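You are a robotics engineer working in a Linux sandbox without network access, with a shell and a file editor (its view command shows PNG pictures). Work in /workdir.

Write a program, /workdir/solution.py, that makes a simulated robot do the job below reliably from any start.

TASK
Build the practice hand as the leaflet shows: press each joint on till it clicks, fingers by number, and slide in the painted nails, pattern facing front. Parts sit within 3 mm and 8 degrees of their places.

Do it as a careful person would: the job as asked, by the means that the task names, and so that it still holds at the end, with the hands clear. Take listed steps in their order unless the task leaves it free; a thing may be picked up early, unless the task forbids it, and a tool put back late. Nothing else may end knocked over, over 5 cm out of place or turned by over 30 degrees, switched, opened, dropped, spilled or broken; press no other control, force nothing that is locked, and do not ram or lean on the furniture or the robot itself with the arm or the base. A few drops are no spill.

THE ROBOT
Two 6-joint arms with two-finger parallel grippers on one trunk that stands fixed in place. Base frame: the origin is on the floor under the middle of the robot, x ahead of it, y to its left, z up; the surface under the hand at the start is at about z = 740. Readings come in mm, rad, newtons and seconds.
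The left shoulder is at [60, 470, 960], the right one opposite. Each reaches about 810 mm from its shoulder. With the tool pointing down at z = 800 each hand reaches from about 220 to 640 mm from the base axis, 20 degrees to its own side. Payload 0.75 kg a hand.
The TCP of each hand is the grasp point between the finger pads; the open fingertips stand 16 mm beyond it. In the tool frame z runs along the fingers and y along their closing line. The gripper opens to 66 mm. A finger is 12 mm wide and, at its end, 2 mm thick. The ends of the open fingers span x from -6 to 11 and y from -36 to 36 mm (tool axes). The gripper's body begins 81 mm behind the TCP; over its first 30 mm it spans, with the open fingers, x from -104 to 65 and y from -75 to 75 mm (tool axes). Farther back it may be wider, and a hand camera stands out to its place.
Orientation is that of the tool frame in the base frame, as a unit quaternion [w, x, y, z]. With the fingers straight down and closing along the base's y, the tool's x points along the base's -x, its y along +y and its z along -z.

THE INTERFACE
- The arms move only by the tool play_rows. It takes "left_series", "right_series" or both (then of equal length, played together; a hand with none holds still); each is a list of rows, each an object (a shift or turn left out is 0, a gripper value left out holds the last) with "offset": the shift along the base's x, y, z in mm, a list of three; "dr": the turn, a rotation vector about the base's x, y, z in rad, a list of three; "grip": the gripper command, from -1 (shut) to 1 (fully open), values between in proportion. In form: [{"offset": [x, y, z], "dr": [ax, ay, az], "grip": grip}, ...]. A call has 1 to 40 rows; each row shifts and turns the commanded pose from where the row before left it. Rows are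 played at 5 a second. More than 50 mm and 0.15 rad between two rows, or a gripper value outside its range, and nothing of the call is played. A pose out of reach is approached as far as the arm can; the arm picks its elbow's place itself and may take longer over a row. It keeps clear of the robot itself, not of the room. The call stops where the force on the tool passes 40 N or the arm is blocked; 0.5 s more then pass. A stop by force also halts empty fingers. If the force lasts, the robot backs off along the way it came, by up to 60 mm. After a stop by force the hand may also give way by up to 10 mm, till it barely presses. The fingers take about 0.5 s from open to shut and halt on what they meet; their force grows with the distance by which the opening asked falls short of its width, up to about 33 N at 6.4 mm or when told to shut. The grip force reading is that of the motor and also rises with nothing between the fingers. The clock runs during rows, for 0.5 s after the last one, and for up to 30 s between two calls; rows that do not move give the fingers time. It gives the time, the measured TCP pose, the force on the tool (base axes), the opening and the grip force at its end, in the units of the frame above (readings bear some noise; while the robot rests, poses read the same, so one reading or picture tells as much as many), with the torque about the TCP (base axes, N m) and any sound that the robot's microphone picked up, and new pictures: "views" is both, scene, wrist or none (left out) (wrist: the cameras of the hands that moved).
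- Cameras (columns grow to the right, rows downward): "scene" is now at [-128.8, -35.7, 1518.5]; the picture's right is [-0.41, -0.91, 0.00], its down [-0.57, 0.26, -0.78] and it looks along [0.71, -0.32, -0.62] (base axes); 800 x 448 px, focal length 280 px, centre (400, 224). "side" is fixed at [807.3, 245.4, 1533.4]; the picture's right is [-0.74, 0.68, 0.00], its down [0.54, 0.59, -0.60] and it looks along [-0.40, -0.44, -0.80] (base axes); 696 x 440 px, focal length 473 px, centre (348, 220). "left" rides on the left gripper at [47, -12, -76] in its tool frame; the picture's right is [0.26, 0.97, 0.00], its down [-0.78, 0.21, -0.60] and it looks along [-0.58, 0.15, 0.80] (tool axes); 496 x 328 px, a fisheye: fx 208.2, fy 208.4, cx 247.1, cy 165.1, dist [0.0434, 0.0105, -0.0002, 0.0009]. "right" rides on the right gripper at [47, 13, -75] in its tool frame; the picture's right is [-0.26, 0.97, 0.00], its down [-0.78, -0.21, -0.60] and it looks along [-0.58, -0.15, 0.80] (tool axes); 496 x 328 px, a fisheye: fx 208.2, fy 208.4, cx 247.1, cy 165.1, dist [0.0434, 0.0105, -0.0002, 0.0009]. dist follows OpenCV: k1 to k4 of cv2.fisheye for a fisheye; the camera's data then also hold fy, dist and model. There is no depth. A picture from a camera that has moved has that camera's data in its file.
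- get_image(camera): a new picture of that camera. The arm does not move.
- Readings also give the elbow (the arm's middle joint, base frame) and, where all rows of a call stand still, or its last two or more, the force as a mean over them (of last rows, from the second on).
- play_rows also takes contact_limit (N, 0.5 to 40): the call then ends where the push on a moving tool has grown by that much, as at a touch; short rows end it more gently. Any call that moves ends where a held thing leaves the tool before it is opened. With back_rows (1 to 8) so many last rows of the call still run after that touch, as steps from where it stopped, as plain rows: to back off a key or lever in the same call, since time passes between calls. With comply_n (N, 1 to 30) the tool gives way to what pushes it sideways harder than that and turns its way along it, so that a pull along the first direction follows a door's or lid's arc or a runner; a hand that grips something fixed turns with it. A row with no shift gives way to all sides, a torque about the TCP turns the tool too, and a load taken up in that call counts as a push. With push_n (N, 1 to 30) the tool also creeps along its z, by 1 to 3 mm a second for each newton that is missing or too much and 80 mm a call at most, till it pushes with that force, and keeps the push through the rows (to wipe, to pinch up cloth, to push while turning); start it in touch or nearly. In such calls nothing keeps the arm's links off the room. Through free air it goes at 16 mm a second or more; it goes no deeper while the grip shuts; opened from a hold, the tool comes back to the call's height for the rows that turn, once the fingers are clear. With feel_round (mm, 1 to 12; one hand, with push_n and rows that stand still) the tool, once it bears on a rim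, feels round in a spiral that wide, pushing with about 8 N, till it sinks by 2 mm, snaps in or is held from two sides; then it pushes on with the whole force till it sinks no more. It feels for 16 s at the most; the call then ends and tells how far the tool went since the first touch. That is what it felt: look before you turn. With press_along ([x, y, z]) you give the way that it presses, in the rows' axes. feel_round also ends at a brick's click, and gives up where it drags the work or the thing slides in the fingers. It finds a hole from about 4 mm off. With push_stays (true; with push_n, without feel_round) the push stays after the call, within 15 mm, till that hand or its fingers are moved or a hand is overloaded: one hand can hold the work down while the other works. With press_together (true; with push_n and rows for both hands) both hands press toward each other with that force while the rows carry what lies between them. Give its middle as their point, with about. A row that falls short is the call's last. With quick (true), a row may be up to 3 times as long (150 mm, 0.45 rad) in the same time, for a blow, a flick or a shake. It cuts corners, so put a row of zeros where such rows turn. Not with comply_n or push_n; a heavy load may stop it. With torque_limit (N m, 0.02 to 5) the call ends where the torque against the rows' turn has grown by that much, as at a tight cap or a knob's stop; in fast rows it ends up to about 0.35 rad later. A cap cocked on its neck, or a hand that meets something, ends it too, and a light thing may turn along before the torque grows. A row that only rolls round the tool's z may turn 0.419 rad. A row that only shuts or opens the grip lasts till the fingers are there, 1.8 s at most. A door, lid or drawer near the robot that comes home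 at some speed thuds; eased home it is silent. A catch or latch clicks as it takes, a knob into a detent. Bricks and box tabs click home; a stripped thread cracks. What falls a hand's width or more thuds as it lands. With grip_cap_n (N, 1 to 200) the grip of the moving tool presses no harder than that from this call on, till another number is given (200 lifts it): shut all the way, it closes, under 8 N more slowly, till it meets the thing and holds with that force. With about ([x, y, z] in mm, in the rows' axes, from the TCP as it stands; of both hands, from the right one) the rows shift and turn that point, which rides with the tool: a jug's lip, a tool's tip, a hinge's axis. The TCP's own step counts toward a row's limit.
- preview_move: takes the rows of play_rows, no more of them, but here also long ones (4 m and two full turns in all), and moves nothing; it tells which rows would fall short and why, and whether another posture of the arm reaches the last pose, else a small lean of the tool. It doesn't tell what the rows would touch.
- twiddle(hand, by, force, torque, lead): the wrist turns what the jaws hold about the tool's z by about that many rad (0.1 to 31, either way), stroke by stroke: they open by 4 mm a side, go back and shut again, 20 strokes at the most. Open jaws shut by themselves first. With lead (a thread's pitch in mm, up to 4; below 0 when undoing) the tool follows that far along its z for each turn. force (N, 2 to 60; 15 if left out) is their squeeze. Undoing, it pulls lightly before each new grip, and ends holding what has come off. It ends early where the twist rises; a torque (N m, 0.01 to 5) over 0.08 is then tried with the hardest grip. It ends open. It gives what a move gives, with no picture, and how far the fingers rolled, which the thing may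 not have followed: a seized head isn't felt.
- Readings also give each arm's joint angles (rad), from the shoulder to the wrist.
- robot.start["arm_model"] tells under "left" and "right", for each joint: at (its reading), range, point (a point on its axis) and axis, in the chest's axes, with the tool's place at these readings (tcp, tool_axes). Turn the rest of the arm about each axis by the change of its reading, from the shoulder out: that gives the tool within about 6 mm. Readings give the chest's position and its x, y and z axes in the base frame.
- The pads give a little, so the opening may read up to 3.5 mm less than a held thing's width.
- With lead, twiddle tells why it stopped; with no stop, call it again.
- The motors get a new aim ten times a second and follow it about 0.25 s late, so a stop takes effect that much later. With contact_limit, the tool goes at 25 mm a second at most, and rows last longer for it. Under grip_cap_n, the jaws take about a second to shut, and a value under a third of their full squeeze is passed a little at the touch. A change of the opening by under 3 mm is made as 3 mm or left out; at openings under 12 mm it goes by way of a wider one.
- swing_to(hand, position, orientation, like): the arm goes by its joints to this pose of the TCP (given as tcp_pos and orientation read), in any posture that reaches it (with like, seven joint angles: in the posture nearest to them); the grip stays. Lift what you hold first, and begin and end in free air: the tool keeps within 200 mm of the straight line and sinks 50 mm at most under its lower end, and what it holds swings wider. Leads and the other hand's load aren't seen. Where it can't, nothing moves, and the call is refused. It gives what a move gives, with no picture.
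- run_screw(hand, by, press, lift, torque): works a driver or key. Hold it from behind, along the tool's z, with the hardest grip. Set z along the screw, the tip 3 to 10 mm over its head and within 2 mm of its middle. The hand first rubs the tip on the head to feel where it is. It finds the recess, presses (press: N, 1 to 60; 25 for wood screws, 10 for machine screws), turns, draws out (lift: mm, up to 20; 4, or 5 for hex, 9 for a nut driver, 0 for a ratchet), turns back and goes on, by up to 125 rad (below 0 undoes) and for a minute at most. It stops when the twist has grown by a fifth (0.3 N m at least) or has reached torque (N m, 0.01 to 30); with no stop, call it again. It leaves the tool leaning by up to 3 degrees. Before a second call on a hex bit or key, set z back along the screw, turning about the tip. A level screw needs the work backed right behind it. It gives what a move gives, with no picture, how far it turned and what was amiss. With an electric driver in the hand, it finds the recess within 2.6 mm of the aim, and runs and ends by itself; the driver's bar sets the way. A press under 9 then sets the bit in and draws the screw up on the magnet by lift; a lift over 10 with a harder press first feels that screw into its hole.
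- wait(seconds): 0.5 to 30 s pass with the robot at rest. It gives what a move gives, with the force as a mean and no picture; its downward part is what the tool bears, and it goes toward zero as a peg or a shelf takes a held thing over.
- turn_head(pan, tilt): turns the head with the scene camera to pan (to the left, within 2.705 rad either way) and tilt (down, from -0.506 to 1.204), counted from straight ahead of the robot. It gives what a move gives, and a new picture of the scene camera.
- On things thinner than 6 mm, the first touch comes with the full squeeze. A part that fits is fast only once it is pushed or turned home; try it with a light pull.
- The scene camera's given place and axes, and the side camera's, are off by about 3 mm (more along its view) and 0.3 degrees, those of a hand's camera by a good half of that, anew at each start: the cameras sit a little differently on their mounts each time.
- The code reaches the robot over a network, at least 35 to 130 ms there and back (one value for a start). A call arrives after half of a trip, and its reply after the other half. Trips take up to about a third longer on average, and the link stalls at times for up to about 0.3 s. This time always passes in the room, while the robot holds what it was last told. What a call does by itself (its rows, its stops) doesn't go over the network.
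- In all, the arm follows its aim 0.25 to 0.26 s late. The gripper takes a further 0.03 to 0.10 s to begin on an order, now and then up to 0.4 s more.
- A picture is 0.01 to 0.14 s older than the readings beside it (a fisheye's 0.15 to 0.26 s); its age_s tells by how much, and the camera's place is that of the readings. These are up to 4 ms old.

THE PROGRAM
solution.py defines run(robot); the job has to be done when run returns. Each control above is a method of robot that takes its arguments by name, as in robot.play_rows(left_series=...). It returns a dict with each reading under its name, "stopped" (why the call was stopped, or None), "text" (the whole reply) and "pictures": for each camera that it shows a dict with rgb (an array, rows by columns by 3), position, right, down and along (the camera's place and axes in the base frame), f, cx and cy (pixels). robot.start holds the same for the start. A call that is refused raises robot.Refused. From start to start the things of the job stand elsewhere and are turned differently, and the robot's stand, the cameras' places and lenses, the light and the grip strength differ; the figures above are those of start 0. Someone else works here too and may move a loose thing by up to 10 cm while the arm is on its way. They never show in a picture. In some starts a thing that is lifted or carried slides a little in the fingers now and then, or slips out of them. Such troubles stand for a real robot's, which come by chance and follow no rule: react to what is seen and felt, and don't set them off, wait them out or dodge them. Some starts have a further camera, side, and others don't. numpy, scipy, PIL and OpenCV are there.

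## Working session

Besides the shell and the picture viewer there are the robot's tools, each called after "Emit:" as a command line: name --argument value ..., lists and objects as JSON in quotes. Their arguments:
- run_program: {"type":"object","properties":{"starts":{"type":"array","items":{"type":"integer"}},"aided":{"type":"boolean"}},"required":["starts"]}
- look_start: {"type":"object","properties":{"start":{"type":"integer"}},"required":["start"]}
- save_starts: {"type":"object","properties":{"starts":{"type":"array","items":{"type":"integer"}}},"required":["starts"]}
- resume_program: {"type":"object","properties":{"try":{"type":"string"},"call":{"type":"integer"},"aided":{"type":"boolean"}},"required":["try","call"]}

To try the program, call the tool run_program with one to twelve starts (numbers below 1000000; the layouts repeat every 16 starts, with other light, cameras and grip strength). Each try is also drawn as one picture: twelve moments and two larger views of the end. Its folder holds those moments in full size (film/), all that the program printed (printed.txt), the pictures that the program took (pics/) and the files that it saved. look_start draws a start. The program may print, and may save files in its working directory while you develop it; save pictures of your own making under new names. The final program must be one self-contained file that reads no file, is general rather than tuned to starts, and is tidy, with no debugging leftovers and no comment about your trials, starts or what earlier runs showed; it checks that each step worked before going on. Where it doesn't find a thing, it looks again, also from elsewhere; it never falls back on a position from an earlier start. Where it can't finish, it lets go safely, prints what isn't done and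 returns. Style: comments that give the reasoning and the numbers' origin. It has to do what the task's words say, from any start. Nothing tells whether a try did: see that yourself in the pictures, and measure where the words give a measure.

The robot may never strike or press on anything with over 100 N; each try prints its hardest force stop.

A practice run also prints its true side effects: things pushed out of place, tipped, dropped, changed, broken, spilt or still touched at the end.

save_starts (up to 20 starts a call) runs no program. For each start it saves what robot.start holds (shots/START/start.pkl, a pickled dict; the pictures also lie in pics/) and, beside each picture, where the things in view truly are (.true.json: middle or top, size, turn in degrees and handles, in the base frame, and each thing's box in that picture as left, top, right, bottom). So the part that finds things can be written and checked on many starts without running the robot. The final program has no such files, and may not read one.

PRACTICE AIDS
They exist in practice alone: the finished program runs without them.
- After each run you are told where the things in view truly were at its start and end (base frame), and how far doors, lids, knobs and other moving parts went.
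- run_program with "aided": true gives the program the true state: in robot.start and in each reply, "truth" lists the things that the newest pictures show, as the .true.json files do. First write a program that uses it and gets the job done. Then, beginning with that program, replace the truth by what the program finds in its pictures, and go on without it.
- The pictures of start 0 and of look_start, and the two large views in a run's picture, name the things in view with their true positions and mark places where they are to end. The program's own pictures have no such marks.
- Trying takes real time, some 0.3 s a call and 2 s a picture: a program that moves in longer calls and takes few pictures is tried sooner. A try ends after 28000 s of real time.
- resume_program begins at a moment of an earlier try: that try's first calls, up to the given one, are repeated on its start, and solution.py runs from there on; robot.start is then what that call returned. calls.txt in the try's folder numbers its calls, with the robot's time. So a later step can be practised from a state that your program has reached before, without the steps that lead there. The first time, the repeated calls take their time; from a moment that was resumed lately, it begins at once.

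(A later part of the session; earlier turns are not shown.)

```bash
cd /workdir && cat src/d_arm.py src/e_clearance.py
```

```text
# ---------------------------------------------------------------- one arm

OPEN = 66.
# Dead band of each joint (rad): how far its aim has to turn back before it follows. These
# lie at the low end of the measured bands, since too much would overshoot. Joint 2 carries
# the arm, so its band is given for a reach of 500 mm and grows with the reach.
BAND = np.array([9, 21, 13, 3.5, 3, 10]) / 1000
# Stiffness of the joints (N mm a rad), from pressing on the table.
STIFFNESS = np.array([240, 240, 240, 150, 150, 150]) * 1000.
STILL = [np.zeros(6)] * 3    # after three such rows the arm is within 0.2 mm of its rest
# What the calibration may find: joint offsets, sag of joints 2, 3 and 5, the
# shoulder's shift and turn, and the camera's shift and turn on its mount.
TOLERANCES = np.r_[0.03, 0.03, 0.03, 0.08, 0.04, 0.04, 0.015, 0.015, 0.015, 6, 6, 6, 0.008, 0.008, 0.002,
                   1.5, 1.5, 1.5, 0.004, 0.004, 0.004]


class Arm:
    """Moves an arm in true coordinates, which its camera teaches it."""

    def __init__(self, robot, hand):
        self.robot, self.hand = robot, hand
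        self.slack = np.zeros(6)          # where each aim stands in its dead band, from -0.5 to 0.5
        self.aim = None                   # the joints' aims, while the tool bears on something
        self.bands = BAND.copy()
        self.errors = np.zeros(len(TOLERANCES))
        self.sightings = []
        self.correction = np.eye(4)       # what the last picture showed beyond the calibration
        self.tool = Frame(np.eye(4))
        self.camera = Frame(np.eye(4), self.tool)
        self.jaws = [Frame(np.eye(4), self.tool, jaw_shapes(side)) for side in (1, -1)]
        self.clicked = False
        self.take(robot.start)
        self.mount = inv(self.read) @ camera_pose(robot.start['pictures'][hand])
        self.camera.pose = self.mount

    def take(self, reply):
        """Takes over the readings of a reply."""
        w, x, y, z = reply[self.hand + '_orientation']
        self.read = shift(*reply[self.hand + '_tcp_pos'])
        self.read[:3, :3] = Rotation.from_quat([x, y, z, w]).as_matrix()
        self.q = np.delete(reply[self.hand + '_joint angles'], 2)
        self.width = reply[self.hand + '_gripper_width']
        self.force = np.array(reply[self.hand + '_wrist_force'])
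        self.reply = reply
        self.tool.pose = self.correction @ self.modelled(self.q, self.read, self.errors)
        for jaw, side in zip(self.jaws, (1, -1)):
            jaw.pose = shift(y=side * self.width / 2)

    # Calibration

    def joint_errors(self, q, errors):
        """True minus read joint angles; the sag follows each link's lever."""
        upper, lower = np.sin(q[..., 1] + ELBOW_KINK), np.sin(q[..., 1] + q[..., 2])
        wrist = np.sin(q[..., 1] + q[..., 2] + q[..., 4] * np.cos(q[..., 3]))
        none = 0 * upper
        return errors[:6] + np.stack([none, errors[6] * (upper + 0.6 * lower - 1.3), errors[7] * (lower - 0.9), none,
                                      errors[8] * (wrist - 0.5), none], -1)

    def base_error(self, errors):
        at = shift(*shoulder(self.hand))
        return at @ twist(errors[9:15]) @ inv(at)

    def modelled(self, q, read, errors):
        true = forward(self.hand, q + self.joint_errors(q, errors))
        return self.base_error(errors) @ true @ inv(forward(self.hand, q)) @ read

    def pose_at(self, q):
        """The true pose of the tool at these joint readings."""
        return self.base_error(self.errors) @ forward(self.hand, q + self.joint_errors(q, self.errors))

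    def joints_for(self, pose):
        """The joint readings at which the tool truly has this pose."""
        true = inverse(self.hand, inv(self.base_error(self.errors)) @ pose)
        q = true - self.joint_errors(true, self.errors)
        q[..., 2] = np.where(true[..., 2] < ELBOW_KINK + 0.2, 0, q[..., 2])    # out of reach stays so
        return q

    def learn(self, information):
        """Adds the pose in which a picture showed the camera to the calibration."""
        seen = self.camera.world()
        # The calibration leaves about 0.5 mm and 0.2 degrees, however sharp a picture is.
        floor = np.linalg.inv(spread(0.5, 0.2))
        weight = np.linalg.cholesky(np.linalg.inv(np.linalg.inv(information) + floor)).T
        self.sightings = [s for s in self.sightings if norm(s[0] - self.q) > 0.15][-60:]
        self.sightings.append((self.q, self.read, inv(seen @ inv(self.camera.pose)), self.camera.pose, weight))
        q, read, back, mount, weights = map(np.array, zip(*self.sightings))

        def misses(errors):
            off = back @ self.modelled(q, read, errors) @ self.mount @ twist(errors[15:]) @ inv(mount)
            return np.einsum('nij,nj->ni', weights, untwist(off))

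        for _ in range(3 if len(q) < 10 else 1):
            miss = misses(self.errors)
            slopes = np.stack([(misses(self.errors + 0.01 * e) - miss) / 0.01 for e in np.diag(TOLERANCES)], -1)
            trust = 1 / (1 + (miss ** 2).sum(1) / 30 * (len(q) > 4))
            normal = np.einsum('nia,n,nib->ab', slopes, trust, slopes) + np.eye(len(TOLERANCES))
            pull = np.einsum('nia,n,ni->a', slopes, trust, miss) + self.errors / TOLERANCES
            self.errors = self.errors - TOLERANCES * np.linalg.solve(normal, pull)
        self.uncertainty = np.linalg.inv(normal)
        self.camera.pose = self.mount @ twist(self.errors[15:])
        self.tool.pose = seen @ inv(self.camera.pose)
        self.believe()

    def believe(self):
        """Keeps the tool's pose as pictures have just shown it for the moves near here."""
        self.correction = self.tool.pose @ inv(self.modelled(self.q, self.read, self.errors))

    # Motion

    def at(self, point):
        return apply(self.tool.pose, point)

    def band(self, q):
        reach = norm((forward(self.hand, q)[:3, 3] - shoulder(self.hand))[:2])
        return self.bands * [1, reach / 500, 1, 1, 1, 1]

    def play(self, steps, opening=None, **options):
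        """Plays rows of shift and turn; tells whether all of them ran."""
        if self.aim is not None:
            self.aim = inverse(self.hand, functools.reduce(stepped, steps, forward(self.hand, self.aim)))
        rows = [{'offset': np.round(s[:3], 3).tolist(), 'dr': np.round(s[3:], 5).tolist()} for s in steps]
        if opening is not None:    # the jaws get 0.4 s before the arm moves
            rows = [{'grip': float(np.clip(2 * opening / OPEN - 1, -1, 1))}, {'offset': [0, 0, 0]}] + rows
        for first in range(0, len(rows), 40):
            reply = self.robot.play_rows(**{self.hand + '_series': rows[first:first + 40]}, **options)
            self.take(reply)
            self.clicked |= any(line.startswith('heard') and ('snap' in line or 'click' in line)
                                for line in reply['text'].split('\n'))
            if reply['stopped'] or 'out of reach' in reply['text']:
                self.slack, self.aim = np.zeros(6), None
                return False
        return True

    def follow(self, path, pace=1., **options):
        """Goes along straight lines in joint space through the given joint angles."""
        aims, now, self.aim = [self.q + self.slack * self.band(self.q)], self.q, None
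        for q in path:
            band = self.band(q)
            slack = np.clip(self.slack + 6 * (q - now) / band, -0.5, 0.5)
            aims += [aims[-1] + (slack - self.slack) * band + 0.02 * (q - now), q + slack * band]
            now, self.slack = q, slack
        fine = np.concatenate([np.linspace(a, b, 30)[:-1] for a, b in zip(aims, aims[1:])] + [aims[-1:]])
        poses = forward(self.hand, fine)
        # A row may be 50 mm and 0.15 rad long; the joints, too, are kept to small steps.
        cost = np.max([norm(np.diff(poses[:, :3, 3], axis=0), axis=1) / 44,
                       norm(untwist(poses[1:] @ inv(poses[:-1]))[:, 3:], axis=1) / 0.13,
                       np.abs(np.diff(fine, axis=0)).max(1) / 0.16], 0) / pace
        run = np.r_[0, np.cumsum(cost + 1e-9)]
        # The first and last rows are half as long, to start and stop softly.
        count = int(run[-1]) + 2
        at = np.r_[0, (np.arange(count - 1) + 0.5) / (count - 1), 1] * run[-1]
        poses = forward(self.hand, np.stack([np.interp(at, run, column) for column in fine.T], 1))
        # The farther the arm reaches, the lower it hangs: 0.038 mm a mm, measured.
        poses[:, Z, 3] += 0.038 * norm((poses[:, :3, 3] - shoulder(self.hand))[:, :2], axis=1)
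        if np.abs(now - self.q).max() > 0.4:
            self.correction = np.eye(4)    # it only holds near the posture of its picture
        return self.play([step_between(a, b) for a, b in zip(poses, poses[1:])] + STILL, **options)

    def line_to(self, pose):
        """Joint angles along a straight line from the tool to a true pose."""
        step = step_between(self.tool.pose, pose)
        count = int(max(norm(step[:3]) / 15, norm(step[3:]) / 0.1)) + 1
        path = self.joints_for(np.array([stepped(self.tool.pose, step * k / count) for k in range(count + 1)]))
        return path[1:] - path[0] + self.q

    def glide(self, pose, pace=0.4, **options):
        return self.follow(self.line_to(pose), pace, **options)

    def command_for(self, by, point):
        """The shift to ask for so that a point of the tool shifts by so much, and each joint's share of it.

        The aim isn't turned for this: turns come out some 5 mrad off, shifts don't.
        """
        slopes, band = jacobian(self.hand, self.q, point), self.band(self.q)
        joints_per_mm = np.linalg.inv(slopes)[:, :3]
        step = np.array(by, float)
        for _ in range(400):
            asked = joints_per_mm @ step
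            lost = np.clip(asked, (-0.5 - self.slack) * band, (0.5 - self.slack) * band)
            step += 0.3 * (by - slopes[:3] @ (asked - lost))
        return step, asked - lost, lost / band

    def nudge(self, by, point=(0, 0, 0), extra=0., **options):
        """Shifts a point of the tool, allowing for the joints' dead bands; extra is asked on top."""
        step, turned, taken_up = self.command_for(by, point)
        before, count = self.q, int(norm(step + extra) / 6) + 1
        self.slack = self.slack + taken_up
        done = self.play([np.r_[(step + extra) / count, 0, 0, 0]] * count + STILL, **options)
        self.surprise = (turned - (self.q - before)) * np.sign(turned) * (np.abs(taken_up) > 0.8)
        return done

    def lower(self, point, place, within=0.5, shares=(0.3, 0.35, 0.45, 0.55, 1)):
        """Brings a point of the tool down to a true place in free air, mending its sideways miss on the way.

        Joint 2 has the widest dead band, and going down in steps never turns it back.
        """
        for _ in range(3):
            for share in shares:
                miss = place - self.at(point)
                if share == 1 and miss[Z] > -0.5 and norm(miss[:2]) < within:
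                    break
                if not self.nudge([miss[X], miss[Y], min(share * miss[Z], -0.8)], point):
                    return False
                # A joint that turned back and fell short has a wider band than was thought.
                self.bands = np.clip(self.bands + 0.3 * self.surprise * [1, 1, 1, 0, 0, 0], 0.7 * BAND, 1.6 * BAND)
            if norm((place - self.at(point))[:2]) < within:
                return True
            within *= 1.5
            self.nudge(place - self.at(point) + 11 * UP, point)
        return False

    def brace(self):
        """From here on the tool may be held up by something, so its aim is kept track of."""
        self.aim, self.anchor = self.q + self.slack * self.band(self.q), self.read

    def bear(self, point, force):
        """Presses a point of the tool with a force on what it touches.

        The joints are springs of about 2 mm a newton in all, so the aim lies far beyond the tool. Each
        gets the lag that its share of the force takes; a plain shift would press askew by 35 degrees.
        """
        if self.aim is None:
            self.brace()
        slopes = jacobian(self.hand, self.q, point)
        self.slack = np.clip(600 * np.linalg.solve(slopes, np.r_[unit(force), 0, 0, 0]), -0.5, 0.5)
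        # The tool stays where the work has pushed it, but not turned: a part is a hinge between the pads.
        rest = self.q + np.linalg.solve(slopes, np.r_[0, 0, 0, step_between(self.read, self.anchor)[3:]])
        aim = rest + self.slack * self.band(self.q) + force @ slopes[:3] / STIFFNESS
        poses = forward(self.hand, np.linspace(self.aim, aim, int(np.abs(aim - self.aim).max() / 0.012) + 2))
        return self.play([step_between(a, b) for a, b in zip(poses, poses[1:])] + STILL)

    def ease(self, point):
        self.bear(point, np.zeros(3))
        self.aim = None

    def grip(self, opening, **options):
        return self.play(STILL[:2], opening, **options)

    def picture(self):
        """A picture at rest: the fisheye's are up to 0.26 s old, so the arm first stands still for a row."""
        self.play(STILL[:1], views='wrist')
        return self.reply['pictures'][self.hand]


# ---------------------------------------------------------------- keeping clear

# The hand behind its jaws, in tool axes: rail, camera mount, housing and wrist. The rail is as
# the robot's description gives it; the corners of the next two were felt by touching the table.
HAND_BODY = [block(*box, 'robot') for box in ((-40, 40, -75, 75, -111, -81), (30, 65, -32, 32, -115, -85),
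                                              (-104, -40, -25, 25, -145, -96), (-36, 36, -36, 36, -235, -111))]
FOREARM_BODY = block(-35, 35, -35, 35, -FOREARM, 0, 'robot')
FOREARM_POINTS = FOREARM_BODY.cloud(30)
# Grades of room: beside and under the jaws, beside and under the rest (mm), and the cost of having no more.
GRADES = ((6, 2, 20, 12, 0.), (3.5, 2, 13, 8, 0.3), (2, 1.5, 8, 5, 1.), (0.8, 0.5, 5, 3, 3.), (0, 0, 3, 2, 6.))


@functools.lru_cache(None)
def hand_points(opening, coarse=False):
    """Points on the jaws and on the rest of the hand."""
    jaws = [solid.cloud(pitch * (5 if coarse else 1)) + [0, side * opening / 2, 0]
            for side in (1, -1) for solid, pitch in zip(jaw_shapes(side), (6, 2.5))]
    jaws += [solid.points + [0, side * opening / 2, 0] for side in (1, -1) for solid in jaw_shapes(side)]
    body = [solid.cloud(40 if coarse else 10) for solid in HAND_BODY] + [solid.points for solid in HAND_BODY]
    return np.vstack(jaws), np.vstack(body)


@functools.lru_cache(None)
def arm_points():
    """Points on hand and forearm, close enough together to leave no holes in a relief."""
    return np.vstack([solid.cloud(5) for solid in HAND_BODY]), FOREARM_BODY.cloud(5)


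def arm_cloud(arm):
    hand, forearm = arm_points()
    return np.vstack([apply(arm.tool.pose, hand), apply(links(arm.hand, arm.q)[2], forearm)]
                     + [apply(jaw.world(), jaw.cloud(3)) for jaw in arm.jaws])


class Relief:
    """The height of all that a hand has to keep off, on a grid.

    What is clear of it at one height is clear all the way up, so hands come and go from above.
    """
    CELL, CORNER, SIZE = 1.5, np.array([-50., -700.]), (700, 930)

    def __init__(self, floor, clouds=()):
        self.tops = {0: floor.astype(np.float32)}
        for points in clouds:
            np.maximum.at(self.tops[0].ravel(), self.cells(points), points[:, Z].astype(np.float32))

    @classmethod
    def places(cls):
        rows, columns = grid(*map(np.arange, cls.SIZE))
        return (np.c_[rows, columns] + 0.5) * cls.CELL + cls.CORNER

    def cells(self, points):
        row, column = (np.clip((points[..., k] - self.CORNER[k]) / self.CELL, 0, self.SIZE[k] - 1).astype(np.int32)
                       for k in (X, Y))
        return row * self.SIZE[1] + column

    def top(self, beside):
        """The highest thing within so many mm of each cell."""
        if beside not in self.tops:
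            steps = np.arange(-int(beside / self.CELL + 0.5), int(beside / self.CELL + 0.5) + 1) * self.CELL
            self.tops[beside] = cv2.dilate(self.tops[0], np.uint8(np.hypot(steps, steps[:, None]) <= beside + 0.75))
        return self.tops[beside].ravel()

    def gaps(self, poses, points, besides):
        """For each margin and pose, the least height of points that ride with the pose."""
        found = [np.zeros((len(besides), 0))]
        for first in range(0, len(poses), 500):
            some = poses[first:first + 500].astype(np.float32)
            placed = points.astype(np.float32) @ np.swapaxes(some[:, :3, :3], 1, 2) + some[:, None, :3, 3]
            cells = self.cells(placed)
            found.append([(placed[..., Z] - self.top(beside)[cells]).min(1) for beside in besides])
        return np.hstack(found)

    def cost(self, poses, opening, coarse=False):
        """The cost of each pose of the tool by its grade of room."""
        beside_jaws, under_jaws, beside_body, under_body, costs = np.array(GRADES).T
        if coarse:    # few points need wide margins
            beside_jaws, beside_body = [12] * len(GRADES), [20] * len(GRADES)
        jaws, body = hand_points(opening, coarse)
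        clear = ((self.gaps(poses, jaws, beside_jaws) >= under_jaws[:, None])
                 & (self.gaps(poses, body, beside_body) >= under_body[:, None]))
        return np.where(clear, costs[:, None], np.inf).min(0)


class Trouble(Exception):
    """A step that didn't work out; it may be tried anew."""


def way_to(arm, pose, relief, load, at_least=0.):
    """Joint angles for going up, and for going across and down to over a pose, as low as is safe but at_least so high.

    load holds the points of what the hand carries; an empty hand opens once it is up.
    """
    points = np.vstack(hand_points(round(arm.width) if len(load) else OPEN, True) + (load,))
    margin = 13    # long moves arrive up to 8 mm off

    def room(q):
        q = np.asarray(q)
        forearm = relief.gaps(links(arm.hand, q)[2], FOREARM_POINTS, [margin])[0]
        return np.minimum(relief.gaps(arm.pose_at(q), points, [margin])[0], forearm)

    def rise(start, least):
        """Straight up till the hand is clear or the arm at its limits."""
        heights = least + np.arange(0, 160, 10.)
        q = arm.joints_for(shift(z=heights) @ start)
        q = q[:max(1, int(np.cumprod(spare(q) > -0.12).sum()))]
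        clear = np.nonzero(room(q) >= margin)[0]
        return q[:clear[0] + 1] if len(clear) else q

    up, down = rise(arm.tool.pose, 0), rise(pose, at_least)
    up = up - up[0] + arm.q
    # Turning joint 2 back lifts the whole arm; bending joint 3 as well draws it in.
    detours = [np.array([0, -back, bend, 0, 0, 0]) for back, bend in (
        (0, 0), (0.1, 0), (0.22, 0), (0.35, 0.25), (0.5, 0.2), (0.7, 0.6), (1, 0.8))]
    best, best_room = None, 3.
    for a, b in sorted(itertools.product(detours, detours), key=lambda pair: norm(pair[0]) + norm(pair[1])):
        corners = [up[-1], up[-1] + a, down[-1] + b, down[-1]]
        steps = np.vstack([np.linspace(p, q, int(np.abs(q - p).max() / 0.04) + 2) for p, q in zip(corners, corners[1:])])
        least = room(steps).min() if spare(steps).min() > -0.15 else -np.inf
        if least > best_room:
            best, best_room = corners, least
        if least >= min(margin, room([up[-1], down[-1]]).min()) - 2:
            break
    if best is None:
        raise Trouble('no clear way for the %s hand' % arm.hand)
    return list(up[1:]), [q for q, before in zip(best[1:], best) if norm(q - before) > 0]
```

```bash
cd /workdir && cat src/f_parts.py src/g_finding.py
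```

```text
# ---------------------------------------------------------------- parts and their grasps

PAD_MIDDLE = 3.5    # of the pointed pads, along the tool's x
JAW_ROOM = 9.       # the jaws open by so much more than a part's width
# pose: of the tool in the part's axes; pressing: the cost of pressing the part on so;
# makeshift: above 0, the cost of a grasp in which a lying part may turn, good only for moving it.
GRASP = np.dtype([('pose', float, (4, 4)), ('width', float), ('opening', float), ('pressing', float), ('makeshift', float)])
TILTS = (0, 15, 30, 37, 45, 52, 60, 75, 90, 105, 120, 135)
AROUND = np.arange(0, 360, 15)


def grasp_family(width, azimuths, tilts, heights, depths, x=0., pressing=0.):
    """Grasps across a part's axis; depth is how far along the jaws the axis lies.

    Pressing wants the camera on the low side, where it sees the joint, and a deep, low, steep grip.
    """
    azimuth, tilt, roll, height, depth = grid(azimuths, tilts, (0, 180), heights, depths)
    grasps = np.zeros(len(tilt), GRASP)
    grasps['pose'] = shift(x, 0, height) @ leaning(azimuth, tilt, roll) @ shift(-PAD_MIDDLE, 0, -depth)
    cost = pressing + ((tilt - 25) / 40) ** 2 + roll * tilt / 3000 + (depth - min(depths)) / 8 + (height - min(heights)) / 40
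    grasps['pressing'] = np.where(tilt <= 80, cost, np.inf)
    grasps['width'], grasps['opening'] = width, min(width + JAW_ROOM, OPEN)
    return grasps


def makeshift_grasps(part):
    """Grasps from above with the very ends of the jaws, to get a lying finger or tip out of a tight place."""
    across = grid((0, -15, 15, -30, 30, -45, 45), np.linspace(7, part.trunk - 7, 4), (0,))
    by_ends = grid((-70, 70, 90), (part.length / 2,), (-4, 0, 4))
    askew, along, aside = np.hstack([across, by_ends])
    k, flip, pitch, lean, room = grid(np.arange(len(askew)), (0, 180), np.arange(-60, 61, 10), (0, -12, 12), (JAW_ROOM, 5))
    askew, along, aside = rad(askew[k]), along[k], aside[k]
    pose = part.world()
    heading = np.arctan2(pose[Y, Z], pose[X, Z])
    tools = (shift(*(pose[:3, 3] + np.outer(along, pose[:3, Z])).T) @ turn(Z, heading + askew + rad(flip))
             @ turn(X, rad(lean)) @ shift(x=aside) @ leaning(0, pitch) @ shift(-PAD_MIDDLE, 0, -13))
    sine, cosine = np.abs(np.sin(askew)), np.cos(askew) + 1e-3
    grasps = np.zeros(len(k), GRASP)
    grasps['pose'], grasps['pressing'] = inv(pose) @ tools, np.inf
    grasps['width'] = np.round(np.minimum((18 + 10 * sine) / cosine, part.length * sine + 18 * cosine))
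    grasps['opening'] = grasps['width'] + room
    grasps['makeshift'] = (0.1 + sine + np.abs(aside) / 8 + (JAW_ROOM - room) / 4 + np.abs(lean) / 40
                           + np.abs(along - part.trunk / 2) / 40 + (pitch / 100) ** 2)
    return grasps[grasps['opening'] <= OPEN]


def shapes_of(kind, number):
    if kind in ('finger', 'nail'):
        return {'finger': finger_shapes, 'nail': nail_shapes}[kind](number)
    return {'cuff': cuff_shapes, 'palm': palm_shapes, 'tip': tip_shapes}[kind]()


@functools.lru_cache(None)
def grasps_of(kind, length):
    if kind == 'cuff':
        families = [grasp_family(41.3, (0, 180), TILTS, (13,), (8,)),
                    grasp_family(57.1, (90, 270), TILTS, (13,), (8,), pressing=0.7)]
    elif kind == 'palm':
        families = [grasp_family(27.5, (0, 180), TILTS[:7], (68,), (4,), x, pressing=abs(x) / 10) for x in (-25, 0, 25)]
        families.append(grasp_family(56.2, (90, 270), TILTS[4:], (11,), (8,), pressing=np.inf))
    elif kind == 'nail':
        families = [grasp_family(2, (0, 180), TILTS[:8] + (68,), (32,), (10,)),
                    grasp_family(11, (90, 270), TILTS[:9] + (68,), (32,), (10,), pressing=1.5)]
    else:
        families = [grasp_family(18.3, AROUND, TILTS, (14, 20) if length < 40 else (14, 22, length - 18), (5, 11))]
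    grasps = np.concatenate(families)
    if kind == 'palm':    # the only part that is large enough to reach the hand or its camera
        hand = np.vstack([hand_points(OPEN)[1], (47, 0, -70)])
        solids = Frame(None, None, palm_shapes()).solids
        room = [min(solid.distance(apply(pose, hand)).min() for solid in solids) for pose in grasps['pose']]
        grasps = grasps[np.array(room) > 10]
    return grasps


class Part(Frame):
    """A part of the kit, wherever it is."""

    def __init__(self, kind, number=0):
        super().__init__(np.eye(4), None, shapes_of(kind, number))
        self.kind, self.number = kind, number
        self.name = kind + (' %d' % number if number else '')
        self.paint = {'cuff': 'green', 'nail': COLOUR.get(number)}.get(kind, 'skin')
        self.round = kind in ('finger', 'tip')
        self.length = max(solid.points[:, Z].max() for solid in self.solids)
        self.trunk = self.length - PEG_HEIGHT * (kind in ('finger', 'palm'))
        self.grasps = grasps_of(kind, self.length)
        self.grasp = None     # the one it is held by
        self.shunned = []     # poses of the tool, in its axes, that have failed
        self.fixed = False    # on its seat for good

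    def middle(self):
        return apply(self.world(), (0, 0, self.trunk / 2))

    def lying(self):
        return abs(self.world()[Z, Z]) < 0.7

    def rests(self):
        """How it can rest on a level top at the origin: standing, face down and face up."""
        lying = turn(X, np.pi / 2) @ shift(z=-self.trunk / 2)
        height = max(solid.points[:, Y].max() for solid in self.solids)
        return [np.eye(4), shift(z=height) @ lying, shift(z=height) @ turn(Y, np.pi) @ lying]

    def lookalikes(self):
        """Turns about its middle after which it looks much the same."""
        middle = shift(z=self.trunk / 2)
        turns = [turn(Z, np.pi)]
        if self.round:
            turns += [turn(X, np.pi), turn(Y, np.pi)] + list(turn(Z, rad([-135, -90, -45, 45, 90, 135])))
        return [middle @ some @ inv(middle) for some in turns]


# ---------------------------------------------------------------- choosing grasps

REGRASP = 2.5    # the cost of putting a part down and taking it anew


def holding_cost(arm, places, grasps, relief, coarse=False):
    """For each pose of a part and each grasp, the cost of taking or leaving it there: by joints and room."""
    upward = np.einsum('pi,gij->pgj', places[:, Z, :3], grasps['pose'][:, :3, :3])    # in the tool's axes
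    unfit = (np.abs(places[:, Z, Z, None]) > 0.7) & (grasps['makeshift'] > 0)
    # Slanting jaws would tip a standing part, and past 17 degrees the lower one can't get under a lying one.
    place, grasp = np.nonzero((np.abs(upward[..., Y]) < 0.3) & (upward[..., Z] < -0.15) & ~unfit)
    costs = np.full(upward.shape[:2], np.inf)
    if len(place):
        tools = places[place] @ grasps['pose'][grasp]
        left = spare(arm.joints_for(tools))
        if not coarse:
            left = np.minimum(left, spare(arm.joints_for(shift(z=45) @ tools)) + 0.05)
        for opening in np.unique(grasps['opening']):
            these = (left > 0) & (grasps['opening'][grasp] == opening)
            costs[place[these], grasp[these]] = (1.5 * np.clip(1 - left[these] / 0.25, 0, 1) ** 2
                                                 + relief.cost(tools[these], opening, coarse))
    return costs + 8 * upward[..., Y] ** 2


def pressing_cost(arm, seat, grasps, relief):
    """The same for pressing a part on; near a straight wrist the force readings go wild."""
    costs = grasps['pressing'].copy()
    some = np.isfinite(costs)
    if some.any():
        costs[some] += (holding_cost(arm, seat[None], grasps[some], relief)[0]
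                        + 4 * np.clip(0.6 - arm.joints_for(seat @ grasps['pose'][some])[:, 4], 0, 1))
    return costs


def taking_cost(arms, part, grasps, relief):
    """For each arm and grasp, the cost of taking a part where it is."""
    costs = np.array([holding_cost(arm, part.world()[None], grasps, relief)[0] for arm in arms]) + grasps['makeshift']
    for pose in part.shunned:
        off = untwist(inv(pose) @ grasps['pose'])
        costs += 1.5 * ((norm(off[:, :3], axis=1) < 20) & (norm(off[:, 3:], axis=1) < 0.35))
    return costs


def tightness(arms, part, relief):
    """The cost of the easiest way to get hold of a part."""
    cost = taking_cost(arms, part, part.grasps, relief).min()
    if cost > 1 and part.round and part.lying():
        cost = min(cost, taking_cost(arms, part, makeshift_grasps(part), relief).min())
    return cost


class Plan:
    """The cheapest way to bring a part to its seat, by way of the given resting poses if need be.

    Unless it is due, the part is only brought as far as the first of these.
    """

    def __init__(self, arms, part, seat, rests, relief, due=True):
        self.arms, self.part, self.seat, self.rests, self.relief, self.due = arms, part, seat, rests, relief, due
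        self.pressing = np.array([pressing_cost(arm, seat, part.grasps, relief) for arm in arms])

    def by_rests(self):
        """The cost from each resting pose on, and from each grasp by way of one; with up to three regrasps."""
        resting = np.array([holding_cost(arm, self.rests, self.part.grasps, self.relief, True) for arm in self.arms])
        onward = np.inf
        for _ in range(3):
            values = REGRASP + (resting + np.minimum(self.pressing, onward)[:, None]).min((0, 2))
            onward = (resting + values[:, None]).min(1)
        return values, onward

    def first_grasp(self):
        """Cost, arm and grasp for taking the part where it is."""
        grasps = self.part.grasps
        taking = taking_cost(self.arms, self.part, grasps, self.relief)
        total = taking + (self.pressing if self.due else np.inf)
        if total.min() > REGRASP + 0.5:
            total = np.minimum(total, taking + self.by_rests[1])
        if total.min() > 2 * REGRASP + 1 and self.part.round and self.part.lying():
            makeshift = makeshift_grasps(self.part)
            taking = taking_cost(self.arms, self.part, makeshift, self.relief)
            grasps, total = np.r_[grasps, makeshift], np.c_[total, taking + 2 * REGRASP + 1]
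        arm, grasp = np.unravel_index(total.argmin(), total.shape)
        return total.min(), self.arms[arm], grasps[grasp:grasp + 1].copy()

    def destination(self, arm, grasp):
        """Where to bring the part as it lies in the jaws: the seat, a resting pose or nowhere."""
        direct = pressing_cost(arm, self.seat, grasp, self.relief)[0] if self.due else np.inf
        if direct <= REGRASP + self.pressing.min() + 1 < np.inf:
            return self.seat
        rests, values = self.rests, self.by_rests[0]
        if grasp['makeshift'][0]:    # it goes down as it was taken, only turned about the vertical
            taken = self.part.world()
            lying = rests[:, Z, Y] * np.sign(taken[Z, Y]) > 0.7
            rests, values = rests[lying], values[lying]
            rests = rests @ twist(np.r_[0, 0, 0, Rotation.align_vectors(taken[Z, :3], rests[0, Z, :3])[0].inv().as_rotvec()])
        total = holding_cost(arm, rests, grasp, self.relief)[:, 0] + np.minimum(values, 50)
        if np.isfinite(min(direct, total.min())):
            return self.seat if direct <= total.min() else rests[total.argmin()]


# ---------------------------------------------------------------- finding things

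TABLE = 740.    # from the robot's description
# log(R / G) and log(B / G) of the coloured things, against white; measured in the hands' pictures.
HUES = {'skin': (0.21, -0.17), 'green': (-0.2, -0.12), 'orange': (0.55, -0.25), 'blue': (-0.3, 0.19),
        'pink': (0.4, 0.2), 'purple': (0.22, 0.52), 'board': (-0.1, 0.08)}


def find_board(view, board, stand):
    """Places the board where its four sides and its stand are darker inside than outside; tells if it fits there."""
    pitch = 5.
    x, y = grid(np.arange(150, 900, pitch), np.arange(-700, 700, pitch))
    pixels = view.pixels(np.c_[x, y, np.full(len(x), TABLE + BOARD_THICKNESS)]).astype(np.float32).reshape(150, -1, 2)
    light = np.log(10 + cv2.remap(view.image.mean(2), pixels, None, cv2.INTER_LINEAR, borderMode=cv2.BORDER_REPLICATE))
    u, v = grid(*[np.arange(-70, 71) * pitch] * 2)
    in_reach = (np.abs(x - 500) < 200) & (np.abs(y) < 300)    # of both hands
    best = (-np.inf,)
    for yaw in rad(np.arange(-130, -49, 2.5)):
        along, across, _ = apply(turn(Z, -yaw), np.c_[u, v, 0 * u]).T
        rims = [(np.hypot(u, v) - 58, True)] + [rim for sign in (1, -1) for rim in (
            (sign * along - 300, np.abs(across) < 105), (sign * across - 105, np.abs(along) < 300))]
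        score = 0
        for outside, span in rims:
            light_band, dark_band = (span & (np.abs(outside - middle) < 8) for middle in (8, -8))
            kernel = light_band / light_band.sum() - dark_band / dark_band.sum()
            score += np.minimum(cv2.filter2D(light, -1, kernel.reshape(141, 141)), 0.3).ravel() * in_reach
        best = max(best, (score.max(), x[score.argmax()], y[score.argmax()], yaw))
    board.pose = shift(best[1], best[2], TABLE + BOARD_THICKNESS) @ turn(Z, best[3])
    return Fit([view], [board, stand], {board: sliding(10)}, (4, 3, 2)).share() > 0.55


class Sight(View):
    """A view that is kept to find things in: its camera and the jaws stay where they were."""
    STRIDE = 2    # px between the rays that tell what is hidden

    def __init__(self, view, fixtures, jaws):
        vars(self).update(vars(view))
        self.frame = Frame(view.frame.world())
        self.fixtures = self.bodies = fixtures + [Frame(jaw.world(), None, jaw.shapes) for jaw in jaws]
        self.size = self.image[::self.STRIDE, ::self.STRIDE].shape[:2]
        pixels = self.STRIDE * np.stack(grid(*map(np.arange, self.size))[::-1], 1).astype(float)
        self.beams = self.rays(pixels)
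        self.depth, paint, _ = self.cast(self.beams)
        self.depth[~self.inside(pixels) | self.grown(paint == INK['robot'], 3)] = 0
        # The board's own colour tells the cast of light and camera.
        logs = np.log(cv2.GaussianBlur(self.image, (0, 0), 0.8) + 2)
        self.hue = (logs[..., [0, 2]] - logs[..., [1]]).reshape(-1, 2)
        on_board = self.hue.reshape(self.image.shape[:2] + (2,))[::self.STRIDE, ::self.STRIDE].reshape(-1, 2)
        on_board = on_board[(paint == INK['board']) & (self.depth > 0)]
        self.hue += HUES['board'] - np.median(on_board if len(on_board) > 200 else self.hue, axis=0)

    def grown(self, mask, by):
        return cv2.dilate(np.uint8(mask).reshape(self.size), np.ones((2 * by + 1,) * 2)).ravel() > 0

    def covered(self, bodies):
        return self.grown(self.cast(self.beams, bodies)[2] >= 0, 1)

    def sample(self, points):
        """For points in space: the hue seen there, the ray's number and a weight, which is 0 where hidden."""
        local = apply(inv(self.frame.world()), points)
        distance = norm(local, axis=1)
        column, row = np.clip(np.round(self.project(local)), 0, np.array(self.image.shape[1::-1]) - 1).astype(int).T
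        beam = row // self.STRIDE * self.size[1] + column // self.STRIDE
        weight = (self.depth[beam] > distance - 3) * (local[:, Z] > 0) * np.minimum(self.focal[0] / distance, 1)
        return self.hue[row * self.image.shape[1] + column], beam, weight.astype(np.float32)


def shows(hues, paint):
    """Whether each hue is that of a paint; shade deepens it, and gloss and blur pale it."""
    share = (hues @ [1, 1j]) / complex(*HUES[paint])
    return (np.abs(np.angle(share)) < 0.42) & (np.abs(share) > 0.55) & (np.abs(share) < 1.9)


def ground(board, places):
    """The height of board or table at some places."""
    local = apply(inv(board.world()), np.c_[places, np.zeros(len(places))])
    return TABLE + BOARD_THICKNESS * (np.abs(local[:, :2]) < (300, 105)).all(1)


def clutter(sights, board, parts):
    """The height of what else stands on the table, for the cells of a relief.

    A column rises as long as it looks coloured from most sides, or isn't seen at all.
    """
    places = Relief.places().reshape(Relief.SIZE + (2,))[2::5, 2::5]
    size, places = places.shape[:2], places.reshape(-1, 2)
    hidden = [sight.covered(parts) for sight in sights]
    tops = np.full(len(places), TABLE)
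    rising = np.nonzero(ground(board, places) == TABLE)[0]
    for z in TABLE + np.arange(5, 115, 10):
        votes = np.zeros(len(rising))
        for sight, mask in zip(sights, hidden):
            hues, beam, weight = sight.sample(np.c_[places[rising], np.full(len(rising), z)])
            votes += weight * np.where(mask[beam], -0.01, (norm(hues, axis=1) > 0.16) - 0.6)
        rising = rising[votes >= 0]
        tops[rising] = z + 15
    tops = cv2.morphologyEx(tops.reshape(size), cv2.MORPH_OPEN, np.ones((2, 2)))
    return np.kron(cv2.dilate(tops, np.ones((3, 3))), np.ones((5, 5)))


def nails_in_rack(sights, board):
    """The number of the nail in each slot, by colour; the one without a colour is the thumb's."""
    x, z = grid((-3, 0, 3), (18, 24, 30))
    votes = np.zeros((len(RACK_SLOTS), 6))
    for sight, (k, slot) in itertools.product(sights, enumerate(RACK_SLOTS)):
        hues, _, weight = sight.sample(apply(board.world(), np.c_[x, 0 * x, z] + slot))
        votes[k, 2:] += [weight @ shows(hues, COLOUR[n]) for n in (2, 3, 4, 5)]
    return max(itertools.permutations(COLOUR), key=lambda order: votes[range(5), order].sum())


def leeway(pose, mm, degrees):
    """What is known of a resting part; a lying one may be propped up on something."""
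    if abs(pose[Z, Z]) > 0.7:
        return spread((mm, mm, 0.5), (1, 1, degrees), pose)
    return spread((mm, 1.5, mm), (degrees, degrees, degrees))


class Search:
    """Looks for loose parts of one paint: first where all sights agree on its colour, then by their outlines."""
    CELL, LEVELS, YAWS = 2., (8., 24., 40.), rad(np.arange(0, 360, 10))

    def __init__(self, sights, board, stand, known, paint):
        self.sights, self.board, self.known, self.paint = sights, board, list(known), paint
        axes = np.arange(230, 800, self.CELL), np.arange(-520, 420, self.CELL)    # the table within reach
        self.size, self.places = tuple(map(len, axes)), np.stack(grid(*axes), 1)
        self.ground = ground(board, self.places) + 17 * (norm(self.places - stand.world()[:2, 3], axis=1) < 55)
        points = np.vstack([np.c_[self.places, self.ground + level] for level in self.LEVELS])
        self.samples = []
        for sight in sights:
            hues, beam, weight = sight.sample(points)
            self.samples.append((shows(hues, paint), beam, weight))
        self.spent = np.zeros(len(points), bool)
        self.explain(self.known)

    def explain(self, parts):
        """What these parts cover in the pictures says nothing about others."""
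        for sight, (_, beam, weight) in zip(self.sights, self.samples):
            weight[sight.covered(parts)[beam]] = 0

    def stencil(self, part, pose):
        """The cells that a resting part fills, level by level."""
        steps = np.arange(-(part.length // 4 + 22), part.length // 4 + 23) * self.CELL
        z, x, y = grid(self.LEVELS, steps, steps)
        points = apply(inv(pose), np.c_[x, y, z])
        filled = np.zeros(len(points), bool)
        for solid in part.solids:
            near = np.nonzero(norm(points - solid.middle, axis=1) < solid.radius)[0]
            filled[near] |= (solid.distance(points[near]) < 0) & (solid.paint == INK[self.paint])
        return filled.reshape(len(self.LEVELS), len(steps), -1).astype(np.float32)

    def guesses(self, stencils):
        """Parts and poses whose stencils fit the best spot about equally well."""
        agreed = sum(weight * (shown - 0.7) for shown, _, weight in self.samples) / (
            sum(weight for _, _, weight in self.samples) + 0.5)
        agreed = np.where(self.spent, -0.3, agreed).astype(np.float32).reshape((-1,) + self.size)
        scores = np.array([sum(cv2.filter2D(layer, -1, cells, borderType=cv2.BORDER_CONSTANT)
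                               for layer, cells in zip(agreed, stencil) if cells.any()).ravel() / np.sqrt(stencil.sum())
                           for _, _, _, stencil in stencils])
        spot = self.places[scores.max(0).argmax()]
        near = np.nonzero(norm(self.places - spot, axis=1) < 12)[0]
        scores, best = scores[:, near], {}
        for (part, rest, yaw, _), row in zip(stencils, scores):
            if row.max() > max(0.8, 0.75 * scores.max(), best.get((part, rest), (0,))[0]):
                best[part, rest] = row.max(), near[row.argmax()], yaw
        return spot, [(part, rest, cell, yaw) for (part, rest), (_, cell, yaw) in best.items()]

    def poses(self, part, rest, cell, yaw):
        """A blob doesn't tell which way round a part is, unless it stands on a keyed holder."""
        at = shift(*self.places[cell], self.ground[cell])
        if rest:
            return [at @ turn(Z, yaw + half) @ pose for half in (0, np.pi) for pose in part.rests()[1:]]
        if not part.round:
            return [at @ turn(Z, yaw + half) for half in (0, np.pi)]
        holders = [self.board.world() @ shift(*place) for place in HOLDERS]
        return ([pose for pose in holders if norm(pose[:3, 3] - at[:3, 3]) < 5]
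                or [at @ turn(Z, angle) for angle in self.YAWS[::4]])

    def judge(self, part, pose):
        """Fits a guess to the nearest sights; its merit is the outline that is found less that which isn't."""
        part.parent, part.pose = None, pose
        for sight in self.sights:
            sight.bodies = sight.fixtures + self.known + [part]
        clear = [-sight.sample(part.middle()[None] + 3 * UP)[2][0] for sight in self.sights]
        sights = [self.sights[k] for k in np.argsort(clear)[:7]]
        # Each camera may be a millimetre off, which mustn't count against a guess.
        cameras = {sight.frame: sight.frame.pose for sight in sights}
        fit = Fit(sights, [part], {part: leeway(pose, 3, 8), **dict.fromkeys(cameras, spread(0.7, 0.01))}, (5, 3, 2))
        for camera, was in cameras.items():
            camera.pose = was
        return fit.merit(), fit.share(), part.pose

    def find(self, wanted):
        """Gives poses to the wanted parts that it finds and returns these."""
        wanted, found = list(wanted), []
        stencils = {part.name: [(rest, yaw, self.stencil(part, turn(Z, yaw) @ part.rests()[rest])) for rest in (0, 1)
                                for yaw in self.YAWS[:36 if part.kind == 'palm' else 18 if rest or not part.round else 1]]
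                    for part in {part.name: part for part in wanted}.values()}
        for _ in range(len(wanted) + 4):
            if not wanted:
                break
            spot, guesses = self.guesses([(part, *entry) for part in {part.name: part for part in wanted}.values()
                                          for entry in stencils[part.name]])
            if not guesses:
                break
            judged = sorted(((*self.judge(part, pose), part) for part, *guess in guesses
                             for pose in self.poses(part, *guess)), key=lambda entry: -entry[0])
            merit, share, pose, part = judged[0]
            if part.round and abs(pose[Z, Z]) < 0.7:    # it may lie rolled to one side, though it seldom does
                judged += [(*self.judge(part, pose @ turn(Z, roll)), part) for roll in rad([-135, -90, -45, 45, 90, 135])]
                _, share, pose, part = max(judged, key=lambda entry: entry[0] + 15 * abs(entry[2][Z, Y]))
            self.told(spot, sorted(judged, key=lambda entry: -entry[0] - 15 * abs(entry[2][Z, Y])))
            if share > 0.55:
                part.pose = pose
                wanted.remove(part)
                found.append(part)
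                self.known.append(part)
                self.explain([part])
            self.spent |= np.tile(norm(self.places - spot, axis=1) < 10, len(self.LEVELS))
        return found

    def told(self, spot, judged):
        pass
```

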